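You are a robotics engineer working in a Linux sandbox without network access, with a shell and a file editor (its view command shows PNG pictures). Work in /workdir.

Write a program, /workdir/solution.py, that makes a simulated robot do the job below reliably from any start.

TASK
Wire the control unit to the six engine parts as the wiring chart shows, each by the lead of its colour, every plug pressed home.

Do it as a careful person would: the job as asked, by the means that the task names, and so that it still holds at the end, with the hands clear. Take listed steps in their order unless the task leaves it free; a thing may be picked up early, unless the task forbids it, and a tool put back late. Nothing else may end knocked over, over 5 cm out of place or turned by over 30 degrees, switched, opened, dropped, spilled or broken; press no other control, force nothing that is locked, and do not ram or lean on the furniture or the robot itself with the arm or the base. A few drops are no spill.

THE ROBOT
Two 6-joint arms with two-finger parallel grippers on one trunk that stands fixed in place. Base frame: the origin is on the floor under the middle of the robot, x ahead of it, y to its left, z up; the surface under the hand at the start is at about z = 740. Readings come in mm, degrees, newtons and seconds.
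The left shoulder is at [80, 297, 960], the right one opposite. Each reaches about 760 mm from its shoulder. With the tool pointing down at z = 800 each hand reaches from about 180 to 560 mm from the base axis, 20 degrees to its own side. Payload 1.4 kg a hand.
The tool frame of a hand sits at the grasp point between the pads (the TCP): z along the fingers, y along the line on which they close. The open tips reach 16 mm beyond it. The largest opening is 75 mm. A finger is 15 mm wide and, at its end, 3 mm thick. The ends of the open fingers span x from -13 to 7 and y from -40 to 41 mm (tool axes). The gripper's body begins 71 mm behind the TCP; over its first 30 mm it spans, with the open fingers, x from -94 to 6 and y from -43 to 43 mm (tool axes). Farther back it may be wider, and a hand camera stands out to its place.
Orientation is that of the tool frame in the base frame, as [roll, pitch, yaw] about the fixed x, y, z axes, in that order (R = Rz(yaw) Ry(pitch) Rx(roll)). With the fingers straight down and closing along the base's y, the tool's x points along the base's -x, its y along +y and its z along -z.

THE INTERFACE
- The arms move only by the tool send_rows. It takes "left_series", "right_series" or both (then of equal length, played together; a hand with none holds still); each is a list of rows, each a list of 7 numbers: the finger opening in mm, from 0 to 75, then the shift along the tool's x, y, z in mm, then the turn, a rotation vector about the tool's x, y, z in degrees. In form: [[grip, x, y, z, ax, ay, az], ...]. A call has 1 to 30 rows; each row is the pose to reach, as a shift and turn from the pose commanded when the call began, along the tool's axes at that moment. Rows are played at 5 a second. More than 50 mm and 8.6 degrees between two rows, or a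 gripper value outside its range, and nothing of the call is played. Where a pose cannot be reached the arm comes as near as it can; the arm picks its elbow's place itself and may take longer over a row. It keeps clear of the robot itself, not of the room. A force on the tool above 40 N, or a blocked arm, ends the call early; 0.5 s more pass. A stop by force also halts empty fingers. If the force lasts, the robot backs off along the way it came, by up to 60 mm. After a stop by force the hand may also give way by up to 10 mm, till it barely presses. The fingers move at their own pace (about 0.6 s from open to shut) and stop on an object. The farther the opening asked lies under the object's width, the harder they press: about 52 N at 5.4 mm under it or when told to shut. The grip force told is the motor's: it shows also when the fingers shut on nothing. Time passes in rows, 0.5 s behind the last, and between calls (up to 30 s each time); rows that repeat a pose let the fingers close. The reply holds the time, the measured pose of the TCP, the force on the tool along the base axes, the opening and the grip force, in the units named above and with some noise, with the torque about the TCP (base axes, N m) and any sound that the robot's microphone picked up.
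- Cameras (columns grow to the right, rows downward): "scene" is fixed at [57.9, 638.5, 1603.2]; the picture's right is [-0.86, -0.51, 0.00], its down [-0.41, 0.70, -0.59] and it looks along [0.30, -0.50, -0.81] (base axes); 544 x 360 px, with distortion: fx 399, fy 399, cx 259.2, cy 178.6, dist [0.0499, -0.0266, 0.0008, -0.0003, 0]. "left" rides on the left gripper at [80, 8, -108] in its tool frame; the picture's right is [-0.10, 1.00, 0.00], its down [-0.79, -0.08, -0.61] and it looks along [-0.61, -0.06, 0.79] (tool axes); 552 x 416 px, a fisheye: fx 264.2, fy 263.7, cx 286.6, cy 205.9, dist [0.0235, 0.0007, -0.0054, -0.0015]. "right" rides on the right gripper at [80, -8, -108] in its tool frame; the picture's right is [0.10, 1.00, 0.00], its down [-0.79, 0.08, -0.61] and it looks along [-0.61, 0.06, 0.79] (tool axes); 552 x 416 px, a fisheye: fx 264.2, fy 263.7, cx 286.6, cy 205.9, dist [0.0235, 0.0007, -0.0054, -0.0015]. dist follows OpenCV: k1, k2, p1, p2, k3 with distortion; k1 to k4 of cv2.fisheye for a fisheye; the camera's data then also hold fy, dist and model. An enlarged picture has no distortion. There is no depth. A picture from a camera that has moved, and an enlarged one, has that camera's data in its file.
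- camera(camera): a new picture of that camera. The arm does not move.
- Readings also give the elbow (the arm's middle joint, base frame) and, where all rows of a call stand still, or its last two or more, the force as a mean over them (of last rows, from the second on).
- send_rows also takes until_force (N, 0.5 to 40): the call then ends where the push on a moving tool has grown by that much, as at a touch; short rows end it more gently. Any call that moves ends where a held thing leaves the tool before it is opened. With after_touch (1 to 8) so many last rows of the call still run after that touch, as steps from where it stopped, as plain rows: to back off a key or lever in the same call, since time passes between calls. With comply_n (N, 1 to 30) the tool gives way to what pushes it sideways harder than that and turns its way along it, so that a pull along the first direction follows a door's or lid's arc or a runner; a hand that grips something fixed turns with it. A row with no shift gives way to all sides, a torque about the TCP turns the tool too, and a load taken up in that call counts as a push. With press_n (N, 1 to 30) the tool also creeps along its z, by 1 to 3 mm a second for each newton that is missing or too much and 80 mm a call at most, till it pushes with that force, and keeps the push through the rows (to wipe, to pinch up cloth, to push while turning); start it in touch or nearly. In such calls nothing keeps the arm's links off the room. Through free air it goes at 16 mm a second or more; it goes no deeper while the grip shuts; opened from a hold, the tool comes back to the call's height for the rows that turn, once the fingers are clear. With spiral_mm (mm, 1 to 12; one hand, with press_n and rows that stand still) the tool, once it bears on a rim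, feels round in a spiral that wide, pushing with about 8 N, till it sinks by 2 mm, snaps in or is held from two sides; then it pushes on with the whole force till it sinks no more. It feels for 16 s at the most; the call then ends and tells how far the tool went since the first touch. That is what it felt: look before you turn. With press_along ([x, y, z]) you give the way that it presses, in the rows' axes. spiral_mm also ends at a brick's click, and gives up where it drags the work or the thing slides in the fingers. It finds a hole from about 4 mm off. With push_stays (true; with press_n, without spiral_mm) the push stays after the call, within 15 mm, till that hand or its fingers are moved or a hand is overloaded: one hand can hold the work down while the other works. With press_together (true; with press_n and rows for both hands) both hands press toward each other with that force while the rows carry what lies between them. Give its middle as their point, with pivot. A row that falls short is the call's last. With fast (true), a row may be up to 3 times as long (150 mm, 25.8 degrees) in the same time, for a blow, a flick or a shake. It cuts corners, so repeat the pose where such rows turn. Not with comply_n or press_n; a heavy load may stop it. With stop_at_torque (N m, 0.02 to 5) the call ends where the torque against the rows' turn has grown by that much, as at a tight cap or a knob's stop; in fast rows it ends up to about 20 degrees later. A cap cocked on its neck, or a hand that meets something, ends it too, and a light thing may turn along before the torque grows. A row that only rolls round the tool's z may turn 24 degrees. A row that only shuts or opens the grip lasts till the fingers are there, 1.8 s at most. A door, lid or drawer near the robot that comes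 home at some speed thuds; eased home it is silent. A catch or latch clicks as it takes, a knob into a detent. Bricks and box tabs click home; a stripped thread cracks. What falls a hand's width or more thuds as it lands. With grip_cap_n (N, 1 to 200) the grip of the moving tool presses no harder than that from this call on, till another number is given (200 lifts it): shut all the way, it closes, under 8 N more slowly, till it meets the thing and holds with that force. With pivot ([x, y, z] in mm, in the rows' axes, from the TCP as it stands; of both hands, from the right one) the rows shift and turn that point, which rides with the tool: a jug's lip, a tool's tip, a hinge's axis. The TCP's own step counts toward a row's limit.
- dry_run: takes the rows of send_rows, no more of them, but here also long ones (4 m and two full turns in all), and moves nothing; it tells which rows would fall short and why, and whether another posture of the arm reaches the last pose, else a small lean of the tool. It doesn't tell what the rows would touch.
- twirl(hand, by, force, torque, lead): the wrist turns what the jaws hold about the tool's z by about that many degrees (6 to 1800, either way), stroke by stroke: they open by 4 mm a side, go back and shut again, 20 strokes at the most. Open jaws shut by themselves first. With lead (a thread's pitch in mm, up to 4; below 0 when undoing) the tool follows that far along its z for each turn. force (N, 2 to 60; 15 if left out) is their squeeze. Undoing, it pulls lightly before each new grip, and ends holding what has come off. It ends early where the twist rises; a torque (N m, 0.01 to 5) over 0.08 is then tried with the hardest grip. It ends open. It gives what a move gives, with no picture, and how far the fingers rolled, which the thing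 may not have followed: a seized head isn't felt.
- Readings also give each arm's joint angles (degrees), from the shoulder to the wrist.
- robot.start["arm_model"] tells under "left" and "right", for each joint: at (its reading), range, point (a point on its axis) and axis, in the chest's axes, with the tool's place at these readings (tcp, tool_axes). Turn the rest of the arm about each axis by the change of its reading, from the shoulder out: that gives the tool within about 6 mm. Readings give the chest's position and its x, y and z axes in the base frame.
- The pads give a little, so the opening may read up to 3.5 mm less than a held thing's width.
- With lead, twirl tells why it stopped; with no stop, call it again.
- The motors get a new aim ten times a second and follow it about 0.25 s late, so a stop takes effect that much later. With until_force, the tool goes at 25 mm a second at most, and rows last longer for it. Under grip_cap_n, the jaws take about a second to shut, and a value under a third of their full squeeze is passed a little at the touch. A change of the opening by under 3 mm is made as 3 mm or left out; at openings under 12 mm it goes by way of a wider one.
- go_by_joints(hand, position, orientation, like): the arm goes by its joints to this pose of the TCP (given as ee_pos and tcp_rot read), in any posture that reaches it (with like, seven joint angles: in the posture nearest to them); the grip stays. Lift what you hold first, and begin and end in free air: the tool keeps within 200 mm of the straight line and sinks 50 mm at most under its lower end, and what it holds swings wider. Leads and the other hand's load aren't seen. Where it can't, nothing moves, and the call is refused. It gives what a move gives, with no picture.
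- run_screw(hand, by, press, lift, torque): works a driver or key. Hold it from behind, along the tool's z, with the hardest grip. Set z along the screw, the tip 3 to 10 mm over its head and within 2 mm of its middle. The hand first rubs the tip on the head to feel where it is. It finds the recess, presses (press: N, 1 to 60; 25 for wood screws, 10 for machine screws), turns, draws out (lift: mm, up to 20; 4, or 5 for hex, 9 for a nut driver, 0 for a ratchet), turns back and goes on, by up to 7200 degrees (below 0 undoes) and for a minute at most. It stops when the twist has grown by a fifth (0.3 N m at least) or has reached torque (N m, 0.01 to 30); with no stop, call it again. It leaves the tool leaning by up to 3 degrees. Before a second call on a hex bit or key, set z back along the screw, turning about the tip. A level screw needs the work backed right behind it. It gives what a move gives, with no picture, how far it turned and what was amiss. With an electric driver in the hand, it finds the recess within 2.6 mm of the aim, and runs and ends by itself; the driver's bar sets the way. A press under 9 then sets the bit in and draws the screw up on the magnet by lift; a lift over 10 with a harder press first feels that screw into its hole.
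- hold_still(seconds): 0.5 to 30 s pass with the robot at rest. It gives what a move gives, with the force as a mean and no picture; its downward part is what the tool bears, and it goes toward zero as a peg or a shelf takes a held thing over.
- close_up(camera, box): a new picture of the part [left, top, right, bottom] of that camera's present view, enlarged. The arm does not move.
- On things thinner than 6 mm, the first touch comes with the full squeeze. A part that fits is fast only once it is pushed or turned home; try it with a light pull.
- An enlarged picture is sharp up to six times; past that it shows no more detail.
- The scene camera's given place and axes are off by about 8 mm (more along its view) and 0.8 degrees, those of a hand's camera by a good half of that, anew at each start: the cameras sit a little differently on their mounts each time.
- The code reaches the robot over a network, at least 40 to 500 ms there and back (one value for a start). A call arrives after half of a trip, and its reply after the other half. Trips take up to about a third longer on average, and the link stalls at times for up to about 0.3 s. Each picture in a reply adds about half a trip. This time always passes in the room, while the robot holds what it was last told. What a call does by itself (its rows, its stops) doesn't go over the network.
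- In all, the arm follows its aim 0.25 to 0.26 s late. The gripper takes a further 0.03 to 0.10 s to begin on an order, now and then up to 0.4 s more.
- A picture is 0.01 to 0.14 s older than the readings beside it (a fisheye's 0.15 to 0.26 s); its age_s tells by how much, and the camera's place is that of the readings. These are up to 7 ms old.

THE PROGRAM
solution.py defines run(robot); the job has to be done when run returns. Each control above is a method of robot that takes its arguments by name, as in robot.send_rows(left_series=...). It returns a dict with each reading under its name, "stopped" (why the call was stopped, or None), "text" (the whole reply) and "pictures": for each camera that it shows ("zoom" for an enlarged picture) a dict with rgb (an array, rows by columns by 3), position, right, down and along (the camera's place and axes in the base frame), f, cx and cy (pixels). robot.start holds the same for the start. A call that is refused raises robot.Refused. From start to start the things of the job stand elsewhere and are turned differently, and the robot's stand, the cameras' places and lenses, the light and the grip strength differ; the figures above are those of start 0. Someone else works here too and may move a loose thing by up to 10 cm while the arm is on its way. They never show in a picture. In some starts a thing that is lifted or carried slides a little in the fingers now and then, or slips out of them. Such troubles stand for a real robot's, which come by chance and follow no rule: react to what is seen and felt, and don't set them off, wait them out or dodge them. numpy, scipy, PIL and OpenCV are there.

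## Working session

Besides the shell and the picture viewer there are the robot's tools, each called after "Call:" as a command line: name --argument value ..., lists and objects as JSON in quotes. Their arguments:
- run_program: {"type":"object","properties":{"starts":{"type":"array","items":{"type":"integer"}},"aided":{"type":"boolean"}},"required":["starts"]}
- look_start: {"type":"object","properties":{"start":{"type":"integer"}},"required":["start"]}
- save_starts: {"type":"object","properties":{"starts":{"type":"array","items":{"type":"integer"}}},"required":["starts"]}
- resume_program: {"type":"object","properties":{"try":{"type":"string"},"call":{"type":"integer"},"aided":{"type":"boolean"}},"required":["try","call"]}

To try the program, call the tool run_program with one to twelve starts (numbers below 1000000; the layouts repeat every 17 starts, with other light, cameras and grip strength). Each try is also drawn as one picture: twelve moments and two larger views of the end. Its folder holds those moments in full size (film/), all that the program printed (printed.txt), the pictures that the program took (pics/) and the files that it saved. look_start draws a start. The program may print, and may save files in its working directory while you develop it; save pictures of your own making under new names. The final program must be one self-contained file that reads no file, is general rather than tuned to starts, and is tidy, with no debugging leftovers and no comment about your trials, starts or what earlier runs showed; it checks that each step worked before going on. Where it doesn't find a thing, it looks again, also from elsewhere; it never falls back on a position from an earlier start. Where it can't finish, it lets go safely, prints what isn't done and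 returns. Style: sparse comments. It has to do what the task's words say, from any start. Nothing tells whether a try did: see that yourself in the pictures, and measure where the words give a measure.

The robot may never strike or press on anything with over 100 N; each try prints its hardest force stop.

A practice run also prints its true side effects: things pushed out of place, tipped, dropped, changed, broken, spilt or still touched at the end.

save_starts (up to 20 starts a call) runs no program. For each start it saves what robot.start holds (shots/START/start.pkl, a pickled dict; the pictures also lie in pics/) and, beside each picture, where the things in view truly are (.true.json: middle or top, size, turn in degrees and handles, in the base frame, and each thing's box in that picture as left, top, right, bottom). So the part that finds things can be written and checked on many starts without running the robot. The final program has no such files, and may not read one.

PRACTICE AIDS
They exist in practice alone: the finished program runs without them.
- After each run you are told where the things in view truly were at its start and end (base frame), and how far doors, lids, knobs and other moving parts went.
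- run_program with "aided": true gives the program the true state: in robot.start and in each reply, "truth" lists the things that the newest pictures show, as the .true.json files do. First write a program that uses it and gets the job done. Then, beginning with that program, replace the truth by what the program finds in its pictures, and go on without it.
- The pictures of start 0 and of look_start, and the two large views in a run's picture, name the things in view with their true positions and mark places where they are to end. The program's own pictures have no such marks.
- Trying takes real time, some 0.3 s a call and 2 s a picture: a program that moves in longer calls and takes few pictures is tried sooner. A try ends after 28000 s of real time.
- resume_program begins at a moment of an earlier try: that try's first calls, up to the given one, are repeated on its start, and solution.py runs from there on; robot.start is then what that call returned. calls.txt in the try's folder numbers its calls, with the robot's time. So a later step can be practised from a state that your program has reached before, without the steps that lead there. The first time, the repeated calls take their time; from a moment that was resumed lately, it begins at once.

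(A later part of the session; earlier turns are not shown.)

```bash
cd /workdir && sed -n 1,330p src/k_job.py
```

```text
# ---------------------------------------------------------------- the job

DEPTH = 12.5
HOME = 1.1
SNUG = .8
PUSHES = (22, 28, 34, 38)
SEEN_OFF = np.array([2., -.3, -1.2])
STATIONS = (460, 230, 0, -230, -460)
STEPS = 80


class Job:
    def __init__(self, robot):
        self.arms = left, right = [Arm(robot, name) for name in ('left', 'right')]
        left.partner, right.partner = right, left
        self.calibration = Calibration(self.arms)
        self.room = Room(self.calibration)
        self.planner = Planner(self.room, self.arms)
        self.parked, self.active = set(), right
        self.map = self.staged = self.passed = None
        self.expected, self.laid, self.tried = {}, {}, []
        self.counts, self.layers = Counter(), dict.fromkeys(CHART, 0)
        self.plug = self.held = self.other = None

    # ---- getting about and looking

    def travel(self, arm, goal, grip=None):
        if arm.partner not in self.parked:
            self.park(arm.partner)
        self.parked.discard(arm)
        self.active = arm
        if arm.room(arm.solve(goal)) < 0:
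            raise Trouble(f'the {arm.name} arm cannot reach that far')
        arm.follow(self.room.route(arm, goal, max(arm.width, grip or 0), (130, 130)), grip, rest=1)
        if not arm.synced and goal[2, 3] > TABLE + 120:
            arm.sync()

    def park(self, arm):
        goal = frame(tool_axes(25 * DEG * arm.side, 12 * DEG), (290, 440 * arm.side, 1010))
        arm.follow(self.room.route(arm, goal, arm.width, (150, 150)))
        self.parked.add(arm)

    def sight(self, arm, slack):
        """Adds a sight of the bench to the calibration, if it is seen well."""
        view = arm.look()
        if not self.calibration.count(arm):
            T, information, share = search_bench(view) or (None, None, 0)
        else:
            T = fit_bench(view, inv(view.pose) @ self.room.bench, self.room.seated_plugs(), slack)[0]
            T, information, share = fit_bench(view, T, self.room.seated_plugs(), 4)
        if self.room.bench is not None and T is not None: log('sight', share, difference(self.room.bench, view.pose @ T) / (1, 1, 1, DEG, DEG, DEG))
        if share > .45:
            self.calibration.add(view, T, information)

    def calibrate(self, arm):
        s = arm.side
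        for x, y, z in ((350, 50 + 100 * s, 945), (320, 50 + 160 * s, 920), (380, 50 + 60 * s, 975), (330, 200 * s, 960)):
            self.travel(arm, frame(tool_axes(0, 38 * DEG), (x, y, z)), 75)
            self.sight(arm, 20)
            if arm not in self.calibration.fingers:
                place, share = fit_fingers(arm.zoom(apply(inv(arm.mount), (0, 0, 5)), 55))
                log('fingers', share, place)
                if share > .5:
                    self.calibration.fingers[arm] = place
            if self.calibration.count(arm) and arm in self.calibration.fingers:
                break
        else:
            raise Trouble(f'the {arm.name} camera has no good view of the bench')
        for p, heading, tilt, slack in (((-180, 200 * s, 150), 0, 42, 20), ((-130, -30 * s, 120), 45, 40, 12),
                                        ((-130, 30 * s, 120), -45, 40, 8), ((-100, 110 * s, 180), 0, 15, 8)):
            p = apply(self.room.bench, p) - Y * (self.room.bench[1, 3] - 150 * s) * .5
            goal = frame(tool_axes(heading * DEG, tilt * DEG), p)
            if arm.room(arm.solve(goal)) > 0:
                self.travel(arm, goal)
                self.sight(arm, slack)

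    def overlook(self, y, slack=0):
        """Takes a camera to where it looks down on the table round this y of the map."""
        x, y, _ = self.room.on_table((-265, np.clip(y, -480, 480)))
        if abs(self.active.pose[1, 3] - y) < slack:
            return self.active
        arm = self.active if y * self.active.side > 40 else self.arms[int(y < 0)]
        for tilt, ahead in ((8, 0), (12, 0), (16, 20), (20, 30), (16, 60), (20, 80), (28, 0)):
            goal = frame(tool_axes(0, tilt * DEG), (x + ahead, y, 985))
            if arm.room(arm.solve(goal)) > 4 * DEG:
                break
        self.travel(arm, goal, 75)
        return arm

    def survey(self, stations=STATIONS):
        self.map = Survey(self.room)
        for y in stations[::self.active.side]:
            self.map.add(self.overlook(y).look())
        return self.map

    def locate(self, colour):
        """The loose plugs of a colour."""
        wanted, plugs = len(self.room.free_sockets(colour)), []
        for stations in [self.expected.get(colour, 0.)], STATIONS:
            for full, place in self.survey(stations).blobs(colour)[:wanted + 2]:
                plug = Plug(colour, self.room.on_table(place, BODY[2]))
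                if len(plugs) == wanted or full < .55 and plugs or any(norm(plug.place - other.place) < 16 for other in plugs):
                    continue
                arm = self.overlook(place[1], 170)
                if plug.look(arm, 14) and all(norm(plug.place - other.place) > 12 for other in plugs):
                    plugs.append(plug)
            if len(plugs) == wanted:
                break
        return plugs

    # ---- leads

    def haul(self, arm, corners, colour, least, stride):
        """Follows a path with a lead in the fingers; one that does not come along freely is put back."""
        path = [q for a, b in zip([arm.q] + corners, corners) for q in arm.steps(a, b, stride)]
        for first in range(0, len(path), 5):
            part = path[first:first + 5]
            arm.follow(part, stride=40)
            lag = norm(arm.pose[:3, 3] - arm.true_pose(part[-1])[:3, 3])
            if lag > 12: log('lag', lag, arm.force)
            if arm.width < least:
                raise Trouble(f'the {colour} lead slipped out of the fingers')
            if lag > 20:
                arm.follow(path[:first + 4][::-1], stride=36)
                self.let_go(arm)
                raise Trouble(f'the {colour} lead is caught')

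    def find_cable(self, arm, colour, pinch):
        """The pinch's pose, moved to where the cable is seen from close by."""
        goal, shape = pinch.pose, pinch.shape
        shifts = np.mgrid[-40:41, -40:41].reshape(2, -1).T
        for _ in range(3):
            self.travel(arm, shifted(goal, Z * 48), PINCH_OPENING)
            near = Survey(self.room)
            near.add(arm.look())
            fits = on_map(cv2.GaussianBlur(near.cables[colour], (0, 0), 1), shape + shifts[:, None]).mean(1)
            crowding = ramp(on_map(near.gaps(set(CHART) - {colour}), shape[2] + shifts), 16, 6)
            best = (fits - norm(shifts) / 100 - .3 * crowding).argmax()
            log('recentre', fits[best], shifts[best], crowding[best])
            goal, shape = shifted(goal, self.room.bench[:3, :2] @ shifts[best]), shape + shifts[best]
            if fits[best] < .4 or self.room.clearance(arm, goal, PINCH_OPENING) < 0:
                break
            if norm(shifts[best]) < 14:
                return goal
        raise Trouble(f'the {colour} lead is no longer there')

    def move_lead(self, move):
        colour, pinch, path = move.colour, move.pinch, move.path
        arm = pinch.arm
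        log('PLAN', 'hop' if move.passing else 'stage' if self.staged == colour else 'park', colour, arm.name, pinch.place, pinch.goal)
        self.tried.append(pinch.place)
        goal = self.find_cable(arm, colour, pinch)
        arm.glide(shifted(goal, Z * 30), stride=7)
        for rise in (16, 6, -2.5):
            arm.creep(goal[:3, 3] + Z * rise - arm.pose[:3, 3], 4)
        for _ in range(2):
            if arm.pose[2, 3] - arm.true_pose(arm.aim)[2, 3] > 14 or arm.pose[2, 3] - goal[2, 3] > 1.2:
                break
            arm.creep(-3 * Z)
        arm.set_grip(0)
        log('pinch', arm.width, arm.pose[:3, 3] - goal[:3, 3], arm.force)
        if not 1.2 < arm.width < 3.8:
            raise Trouble(f'the fingers did not get the {colour} cable alone')
        self.expected[colour] = move.plugs[1]
        self.layers[colour] = max(self.layers.values()) + 1
        self.haul(arm, path[:7], colour, .4, 24)
        arm.play([arm.aim] * 4)
        arm.follow(path[7:-1] + levelled(arm, *path[-2:]), stride=16, rest=1)
        self.tried.pop()
        self.passed = colour if move.passing else None
        self.let_go(arm, PINCH_OPENING)

    def lies_over(self, mover, upper, lower):
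        """Whether one lead hides the other at their crossings; in doubt, the one moved last lies on top."""
        votes = []
        for place, *stretches in mover.crossings(upper, lower)[:3]:
            arm = self.overlook(place[1], 60)
            view = arm.zoom(apply(inv(arm.pose @ arm.mount), self.room.on_table(place)), 50)
            votes.append(covered(view, self.room, lower, stretches[1]) - covered(view, self.room, upper, stretches[0]))
            log('over', upper, lower, place, votes[-1])
        return bool(votes) and np.clip(votes, -4, 4).sum() > 1 - 2 * np.sign(self.layers[upper] - self.layers[lower])

    def uppermost(self, mover, colour, below=()):
        """The lead to move first so that this one comes free."""
        for other in mover.loose:
            if other not in (colour, *below) and self.lies_over(mover, other, colour):
                return self.uppermost(mover, other, (colour, *below))
        return colour

    def arrange(self, colour):
        """Makes one move toward this lead's lying on top, ready to be wired, with no other lead in its way."""
        mover = Mover(self.planner, self.survey())
        if not mover.legs[colour]:
            raise Trouble(f'no loose {colour} plug in sight')
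        self.expected[colour] = mover.legs[colour][0][0, 1]
        for other in mover.blockers(colour) * (colour in mover.loose) + [colour]:
            first = self.uppermost(mover, other) if self.counts['cleared', colour, other] < 4 else colour
            if colour != first and self.counts['cleared', colour, first] < 4:
                self.counts['cleared', colour, first] += 1
                move = mover.plan(first, False, first != self.passed and mover.must_cross(first), self.tried)
                if move and (first != other or not mover.idle(move)):
                    return self.move_lead(move)
        self.counts['staged', colour] += 1
        patient = self.counts['staged', colour] < 4
        move = mover.plan(colour, True, patient and colour != self.passed, self.tried)
        if not move:
            self.staged = colour
            self.counts['staged', colour] += 3
            raise Trouble(f'no way to move the {colour} lead')
        self.staged = None if move.passing else colour
        try:
            self.move_lead(move)
        except Trouble:
            self.staged = None if patient else colour
            raise

    # ---- plugs

    def over(self, arm, plug, grasp, rise, offset=0.):
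        """The grasp's pose, raised and shifted along the plug."""
        T = shifted(grasp.tool(plug.pose), Z * rise + unit(plug.pose[:3, 0] * (1, 1, 0)) * offset)
        if self.room.clearance(arm, T, OPENING) < -1:
            raise Trouble(f'no room for the hand at the {plug.colour} plug')
        return T

    def approach(self, arm, plug, grasp):
        """Brings the open fingers over a plug, looking at it twice, and tells whether the grasp still suits it."""
        tool, seemed = partial(self.over, arm, plug, grasp), on_edge(plug.pose)

        def suits(reach):
            if not plug.look(arm, reach):
                raise Trouble(f'the {plug.colour} plug is no longer there')
            return on_edge(plug.pose) == seemed and self.planner.leeway(arm, grasp, plug.pose, -2) > -1

        self.travel(arm, tool(48), OPENING)
        if not suits(14):
            return False
        arm.glide(tool(34), stride=7)
        arm.creep(tool(22)[:3, 3] - arm.pose[:3, 3], 5)
        return suits(6) and norm(difference(arm.pose, tool(22))[3:]) < 15 * DEG

    def straddle(self, arm, plug, grasp, repeats):
        """Lowers the fingers beside a plug; tells whether they had to come down behind it."""
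        tool = partial(self.over, arm, plug, grasp)
        crowding, offset, rise = plug.landing()
        if repeats:
            offset, rise = (offset, -24, 0, 22)[repeats % 4], 4
        if offset:
            arm.creep(tool(20, offset)[:3, 3] - arm.pose[:3, 3], 5)
        for goal in [tool(rise + 9, offset), tool(rise, offset)] + [tool(rise, offset / 3)] * bool(offset):
            arm.creep(goal[:3, 3] - arm.pose[:3, 3], 4)
        arm.settle(tool(rise)[:3, 3])
        log('down', crowding, offset, rise, difference(plug.pose, shifted(plug.pose, arm.pose[:3, 3] - tool(rise)[:3, 3]))[:3], arm.force)
        if tool(rise)[2, 3] - arm.pose[2, 3] < -4:
            raise Trouble(f'the fingers do not get down beside the {plug.colour} plug')
        return offset < 0

    def tip_over(self, arm, plug, roll):
        """Tips a plug that lies on edge into the jaws and, holding it lightly, lays it flat."""
        goal, stroke, heading = self.over(arm, plug, roll, 0)[:3, 3], roll.stroke(plug.pose), heading_of(plug.pose)
        arm.set_grip(roll.WIDTH)
        for rise in (12, 7, 3, 0):
            arm.creep(goal + Z * rise - arm.pose[:3, 3])
            log('tip', about(2, -heading) @ (arm.pose[:3, 3] - goal), arm.force, arm.width)
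        dbg(arm)
        start = frame(arm.pose[:3, :3], goal)
        for share in (0, .33, .67, 1):
            q = arm.solve(shifted(start, stroke * share))
            arm.follow([arm.leaning(q, roll.tip, -5 * Z)], stride=4)
            log('tip', about(2, -heading) @ (arm.pose[:3, 3] - goal), arm.force, arm.width)
            dbg(arm)
        arm.set_grip(0, 3)
        log('light', arm.width)
        if arm.width < 18:
            raise Trouble(f'the {plug.colour} plug did not tip over')
        plug.pose = lying((arm.pose @ roll.held)[:3, 3], heading)
        arm.glide(shifted(arm.pose, Z * 5))
        arm.glide(self.over(arm, plug, roll.upright, 9), stride=12)
        plug.pose = lying((arm.pose @ roll.held)[:3, 3], heading)
        arm.settle(roll.upright.tool(plug.pose)[:3, 3] - Z)
        log('flat', arm.width, arm.pose[:3, 3] - roll.upright.tool(plug.pose)[:3, 3], arm.force)
        plug.pose = lying((arm.pose @ roll.held)[:3, 3], heading)
        dbg(arm)

    def pick(self, arm, plug, grasp, repeats):
        """Takes the plug under the fingers and lifts it; one under a hanging cable is only drawn out. Tells whether it is held."""
        behind = False
        if grasp in ROLLS:
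            self.tip_over(arm, plug, grasp)
        else:
            behind = self.straddle(arm, plug, grasp, repeats)
        held = inv(arm.pose) @ plug.pose
        arm.set_grip(0)
        log('grip', arm.width)
        if not (17.5 < arm.width < 20.3 or 11.5 < arm.width < 14.5):
            raise Trouble(f'the {plug.colour} plug is not held squarely')
        way = self.planner.way_out(arm, plug.pose)
        if way is not None and self.counts['drawn', plug.colour] < 3:
            log('TROUBLE draw', way)
            self.counts['drawn', plug.colour] += 1
            arm.creep(way, 5)
            self.let_go(arm)
            return False
        along = unit(held[:3, 0] * (1, 0, 1))
        across = np.c_[along, Y, np.cross(along, Y)] @ about(0, np.pi / 2 * (arm.width < 16))
        self.plug, self.held = plug, frame(across, held[:3, 3] * (1, 0, 1))
        nose = apply(inv(self.room.bench), apply(plug.pose, X * NOSE_TIP))[0]
        back = -plug.pose[:3, 0] * 26 * (plug.covered() or behind) - X * max(nose + 42, 0)
        if norm(back):
            arm.creep(back * (1, 1, 0) + Z * 7, 7)
        arm.creep(Z * 45, 9)
        self.check_held(arm, arm.zoom(apply(inv(arm.mount), self.held[:3, 3]), 40))
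        return True

    def check_held(self, arm, view):
        """Measures how the plug sits between the fingers."""
        T = inv(arm.mount) @ self.held
        spread = [8, .7, 8, .02, .1, .02] if arm.width > 16 else [8, 8, .7, .02, .02, .1]
        score, start = match_held(view, T, self.plug.colour)
        fits = [fit_plug(view, pose, self.plug.colour, spread, 2, frame(pose[:3, :3], T[:3, 3])) for pose in (T, start)]
        fit, share = fits[int(fits[1][1] > fits[0][1] + .03)]
        log('held', score, fits[0][1], fits[1][1], difference(T, fit) / (1, 1, 1, DEG, DEG, DEG), arm.width)
        if arm.width < 10 or score + share < .5 or share < .33:
            raise Trouble(f'the {self.plug.colour} plug does not sit in the fingers')
        self.held = arm.mount @ fit

    def carry(self, arm, goal):
        self.haul(arm, self.room.route(arm, goal, OPENING, (100, 100)), self.plug.colour, 10, 22)

    def lay_down(self, arm):
```

```bash
cd /workdir && sed -n 331,640p src/k_job.py
```

```text
        colour, earlier = self.plug.colour, self.laid.setdefault(self.plug.colour, [])
        goal = self.planner.resting_place(arm, self.plug, self.held, self.other, self.map.gaps(set(CHART) - {colour}), earlier)
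        earlier.append(self.room.mapped((goal @ self.held)[:3, 3]))
        log('lay', earlier[-1], np.array(attitude(goal @ self.held)) / DEG, arm.width)
        self.carry(arm, shifted(goal, Z * 30))
        for rise in (12, 1.5):
            arm.creep(goal[:3, 3] + Z * rise - arm.pose[:3, 3], 5)
        self.expected[colour] = earlier[-1][1]
        self.let_go(arm)

    def let_go(self, arm, grip=OPENING - 3):
        self.plug = None
        arm.set_grip(grip)
        arm.creep(Z * 45 - X * 10, 8)

    def measure(self, arm, name, socket):
        """Measures the socket's place and the plug's seat in the fingers in one enlarged picture."""
        camera, mouth = arm.pose @ arm.mount, frame(p=Y * SOCKETS[name])
        view = arm.zoom((apply(inv(camera) @ socket, Z * 4) + apply(inv(arm.mount), self.held[:3, 3])) / 2, 44)
        self.check_held(arm, view)
        bench = socket @ inv(mouth)
        T, _, share = fit_bench(view, inv(camera) @ bench, self.room.seated_plugs() + [inv(bench) @ arm.pose @ self.held], 3)
        log('bench', share, difference(socket, camera @ T @ mouth) / (1, 1, 1, DEG, DEG, DEG))
        if share > .4:
            socket = frame(socket[:3, :3], (camera @ T @ mouth)[:3, 3])
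        log('nose', self.nose(arm, socket), difference(socket, arm.pose @ self.held)[3:] / DEG, arm.force)
        return socket

    def nose(self, arm, socket):
        """How far the nose is into the socket, to its left and above its middle."""
        return apply(inv(socket) @ arm.pose @ self.held, X * NOSE_TIP) - SEEN_OFF

    def press(self, arm, start, depths, forces):
        """Presses along the socket, one row for each depth beyond the start and its force."""
        way, point = self.room.bench[:3, 0], apply(self.held, NOSE)
        aims = [arm.leaning(arm.inverse(shifted(start, way * depth)), point, way * force) for depth, force in zip(depths, forces)]
        before = arm.pose
        try:
            arm.play(aims)
        except Trouble as trouble:
            log('press stop', trouble)
        log('press', max(forces), arm.pose[:3, 3] - before[:3, 3], arm.force, 'snap' in arm.sounds and 'snap')

    def entered(self, arm, socket):
        depth, side, up = self.nose(arm, socket)
        return depth > 0 and abs(side) < (2.2 if depth > 2.4 else 1.2) and abs(up) < 1.6

    def insert(self, arm, name):
        socket = self.room.bench @ frame(p=Y * SOCKETS[name])
        # The approach slants where the first joint would otherwise stand still, within its play.
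        azimuth = arm.solve(self.room.socket(name) @ inv(self.held))[0]
        slant = np.copysign(max(.4 - abs(azimuth), 0), azimuth)

        def target(gap):
            return np.array([-gap, slant * max(gap - 3, 0), -.2])

        def tool(gap):
            return socket @ frame(p=target(gap) - X * NOSE_TIP) @ inv(self.held)

        def advance(gap, gain=1.):
            arm.creep(socket[:3, :3] @ ((target(gap) - self.nose(arm, socket)) * (1, gain, gain)))

        self.carry(arm, tool(64))
        self.sight(arm, 5)
        socket = self.measure(arm, name, self.room.bench @ frame(p=Y * SOCKETS[name]))
        for tries in range(1, 5):
            if not self.planner.serves(arm, name, self.held, 2):
                break
            arm.glide(tool(48), stride=4)
            advance(35)
            for gap, gain in ((23, 1), (12, .9), (3.5, .8)):
                socket = self.measure(arm, name, socket)
                if abs(difference(socket, arm.pose @ self.held)[3]) > 1.3 * DEG:
                    arm.glide(tool(gap + 9), stride=4)
                    socket = self.measure(arm, name, socket)
                advance(gap, gain)
            socket = self.measure(arm, name, socket)
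            if np.abs(self.nose(arm, socket)[1:]).max() < 3:
                advance(-1.5, .8)
                log('touch', self.nose(arm, socket))
                socket, start = self.feel_in(arm, name, socket)
                if not self.entered(arm, socket):
                    self.press(arm, start, (1, 0, 0), (3, 1, 0))
                elif self.press_home(arm, name, socket, start, PUSHES[:tries]):
                    self.room.seated[name] = self.plug.colour
                    return self.let_go(arm)
                elif self.nose(arm, socket)[0] > 6:
                    self.let_go(arm)
                    return self.audit([name])
            for gap in (10, 60):
                arm.creep(socket[:3, 0] * (-gap - self.nose(arm, socket)[0]), 3 if gap < 20 else 8)
            arm.glide(tool(64))
        raise Trouble(f'the {self.plug.colour} plug does not go into socket {name}')

    def feel_in(self, arm, name, socket):
        """Presses lightly, and slides a nose that bears on the rim toward the opening."""
        start = arm.forward(arm.aim)
        self.press(arm, start, np.linspace(0, 2, 6), (1, 2, 3, 4, 5, 5))
        socket = self.measure(arm, name, socket)
        for _ in range(3):
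            miss = self.nose(arm, socket) * (0, 1, 1)
            if self.entered(arm, socket) or norm(miss) > 5:
                break
            start = shifted(start, -socket[:3, :3] @ miss)
            self.press(arm, start, (1, 0, 0, 1, 2, 2), (2, 0, 0, 3, 5, 5))
            socket = self.measure(arm, name, socket)
        return socket, start

    def press_home(self, arm, name, socket, start, pushes):
        """Presses harder and harder until the plug snaps in, and tells whether it did."""
        arm.heard('snap')
        for top in pushes:
            way = np.clip(DEPTH - self.nose(arm, socket)[0], 3, 9)
            rising, falling = np.linspace(6, top, 7), np.linspace(top, 0, 7)[1:]
            self.press(arm, start, np.r_[np.linspace(2, way, 7), [way] * 9], np.r_[rising, top, top, falling, 0])
            if arm.heard('snap'):
                return True
            socket, start = self.measure(arm, name, socket), arm.forward(arm.q)
            if not self.entered(arm, socket):
                break
        return False

    # ---- checking

    def protrusion(self, name):
        """How far the right plug stands out of a socket, seen from aside, or None if it is not seen there."""
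        plug, colour, gaps = frame(p=(-BODY[0], SOCKETS[name], 0)), COLOURS[name], []
        for arm, goal in islice(self.planner.outlooks(name, self.active), 3):
            self.travel(arm, goal, 75)
            back = inv(arm.pose @ arm.mount)
            view = arm.zoom(apply(back @ self.room.socket(name), X * 10), 55)
            T, _, sure = fit_bench(view, back @ self.room.bench, self.room.seated_plugs() + [plug], 6)
            score, start = Patch(view, (T @ plug)[:3, 3], colour).match(T @ plug, 12)
            fit, share = fit_plug(view, start, colour, [8, 1, 1, .05, .05, .08], prior=T @ plug, seated=True)
            gap = HOME - difference(T @ plug, fit)[0]
            log('audit', name, arm.name, sure, score, share, difference(T @ plug, fit) / (1, 1, 1, DEG, DEG, DEG))
            if score + share > .7 and share > .35:
                gaps.append(gap)
                if sure > .5 and share > .5 and gaps == [gap] and gap < SNUG:
                    return gap
        return np.median(gaps) if gaps else None

    def press_again(self, name, gap, pushes):
        """Takes hold of a plug that sticks in its socket and presses it home."""
        arm, grasp = self.planner.servers(name)[0]
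        self.travel(arm, self.room.socket(name, gap) @ inv(grasp.held) @ frame(p=-50 * Z), OPENING)
        self.sight(arm, 5)
        goal = self.room.socket(name, gap) @ inv(grasp.held)
        for back in (28, 14, 5, 0):
            arm.creep(apply(goal, -back * Z) - arm.pose[:3, 3], 4)
        arm.set_grip(0)
        log('again', arm.width, arm.pose[:3, 3] - goal[:3, 3])
        if arm.width < 17:
            raise Trouble(f'the fingers missed the plug in socket {name}')
        self.plug, self.held = Plug(COLOURS[name], goal[:3, 3]), grasp.held
        try:
            socket = self.measure(arm, name, self.room.bench @ frame(p=Y * SOCKETS[name]))
            self.press_home(arm, name, socket, arm.forward(arm.q), pushes)
        finally:
            self.let_go(arm)

    def audit(self, names):
        """Looks whether plugs are home in these sockets, and presses those that stand out."""
        for name in names:
            gap = self.protrusion(name)
            for tries in (1, 2, 3):
                if gap is None or gap < SNUG + .3 * tries - .3 and name in self.room.seated:
                    break
                log('TROUBLE audit', name, gap)
                self.room.seated[name] = COLOURS[name]
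                self.attempt(self.press_again, name, max(gap, 0), PUSHES[:tries])
                gap = self.protrusion(name)
            if gap is None or gap > 2:
                log('TROUBLE audit: not home', name, gap)
                self.room.seated.pop(name, None)

    # ---- the whole

    def choose(self, plugs):
        """The cheapest way to take one of a lead's loose plugs."""
        options = [(np.inf, *[None] * 6)]
        for plug in plugs:
            other = next((other for other in plugs if other is not plug), None)
            repeats = sum(norm(place - self.room.mapped(plug.place)) < 15 for place in self.tried)
            options += [(cost + 3 * repeats, plug, other, repeats, *way) for cost, *way in self.planner.options(plug, other)]
        return min(options, key=lambda option: option[0])

    def advance(self, colour):
        """Takes the next step toward wiring a lead."""
        whole = len(self.room.free_sockets(colour)) == 2
        if whole and self.staged != colour:
            return self.arrange(colour)
        plugs = self.locate(colour)
        if len(plugs) < len(self.room.free_sockets(colour)) and self.counts['pressed', colour]:
            self.counts['pressed', colour] = 0
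            return self.audit(CHART[colour])
        for _ in range(4):
            cost, plug, other, repeats, arm, grasp, name = self.choose(plugs)
            log('best', cost, name)
            if cost > 9 and (plug is None or self.counts['staged', colour] < 3 + self.counts['failed', colour] / 2):
                self.staged = None
                return self.arrange(colour)
            log('PLAN', colour, self.room.mapped(plug.place), heading_of(plug.pose) / DEG, arm.name, grasp.name, name, cost)
            self.tried.append(self.room.mapped(plug.place))
            if self.approach(arm, plug, grasp):
                break
            self.tried.pop()
        else:
            raise Trouble(f'the {colour} plug is not seen clearly')
        seats = [self.room.socket(name)[:3, 3] for name in CHART[colour] if name in self.room.seated]
        self.other = (seats + [(other or plug).place])[0]
        lifted = self.pick(arm, plug, grasp, repeats)
        self.tried.pop()
        if not lifted:
            return
        if name is None or arm.width < 16 or not self.planner.serves(arm, name, self.held, 2):
            return self.lay_down(arm)
        self.counts['pressed', colour] += 1
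        self.insert(arm, name)
        log('SEATED', name)
        self.expected[colour] = self.room.mapped(self.other)[1]
        self.tried.clear()
        self.laid.clear()

    def recover(self):
        """Lays down what the hand holds and lifts it clear."""
        arm = self.active
        if self.plug is not None and arm.width > 10:
            with suppress(Trouble):
                gap = apply(inv(self.room.bench) @ arm.pose @ self.held, X * NOSE_TIP)[0]
                if gap > -45:
                    arm.creep(-self.room.bench[:3, 0] * (gap + 45), 4)
                return self.lay_down(arm)
        if arm.grip < 10 and arm.width > .4 and arm.pose[2, 3] > TABLE + 35:
            place = np.clip(self.room.mapped(arm.pose[:3, 3]), (-230, -540), (-110, 540))
            path = dangling(self.room, arm, [(self.room.on_table(place, 25), heading_of(arm.pose) + np.pi)])
            if path:
                arm.follow(path, stride=15)
        if arm.grip < 10 or arm.pose[2, 3] < TABLE + 90:
            self.let_go(arm)

    def attempt(self, step, *arguments):
        """Takes a step and tells whether it worked; if not, the hand is freed for another try."""
        try:
            step(*arguments)
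            return True
        except Trouble as trouble:
            log('TROUBLE', trouble)
        for _ in range(2):
            try:
                self.recover()
                break
            except Trouble as trouble:
                log('TROUBLE in recover', trouble)
                self.plug = None
        return False

    def prepare(self):
        for arm in self.arms[::-1]:
            if not any(self.attempt(self.calibrate, arm) for _ in range(3)):
                raise Trouble(f'the {arm.name} camera does not make out the bench')
        log('BENCH', self.room.bench[:3, 3])

    def wire(self):
        checked = False
        for _ in range(STEPS):
            left = [colour for colour in ORDER if self.room.free_sockets(colour)]
            if any([arm.heard('pop') for arm in self.arms]) or not left:
                if checked:
                    return
                checked = self.attempt(self.audit, sorted(self.room.seated, key=SOCKETS.get)) and len(self.room.seated) == len(SOCKETS)
                continue
            colour = min(left, key=lambda colour: self.counts['steps', colour] // 20)
            self.counts['steps', colour] += 1
            self.counts['failed', colour] += not self.attempt(self.advance, colour)

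    def finish(self):
        for arm in self.arms:
            any(self.attempt(self.park, arm) for _ in range(3))
        missing = [f'{COLOURS[name]} plug in socket {name}' for name in SOCKETS if name not in self.room.seated]
        print('Not done: ' + ', '.join(missing) + '.' if missing else 'All twelve plugs are home.')


def run(robot):
    job = Job(robot)
    try:
        job.prepare()
        job.wire()
    except Trouble as trouble:
        print(f'Giving up: {trouble}.')
    job.finish()
```

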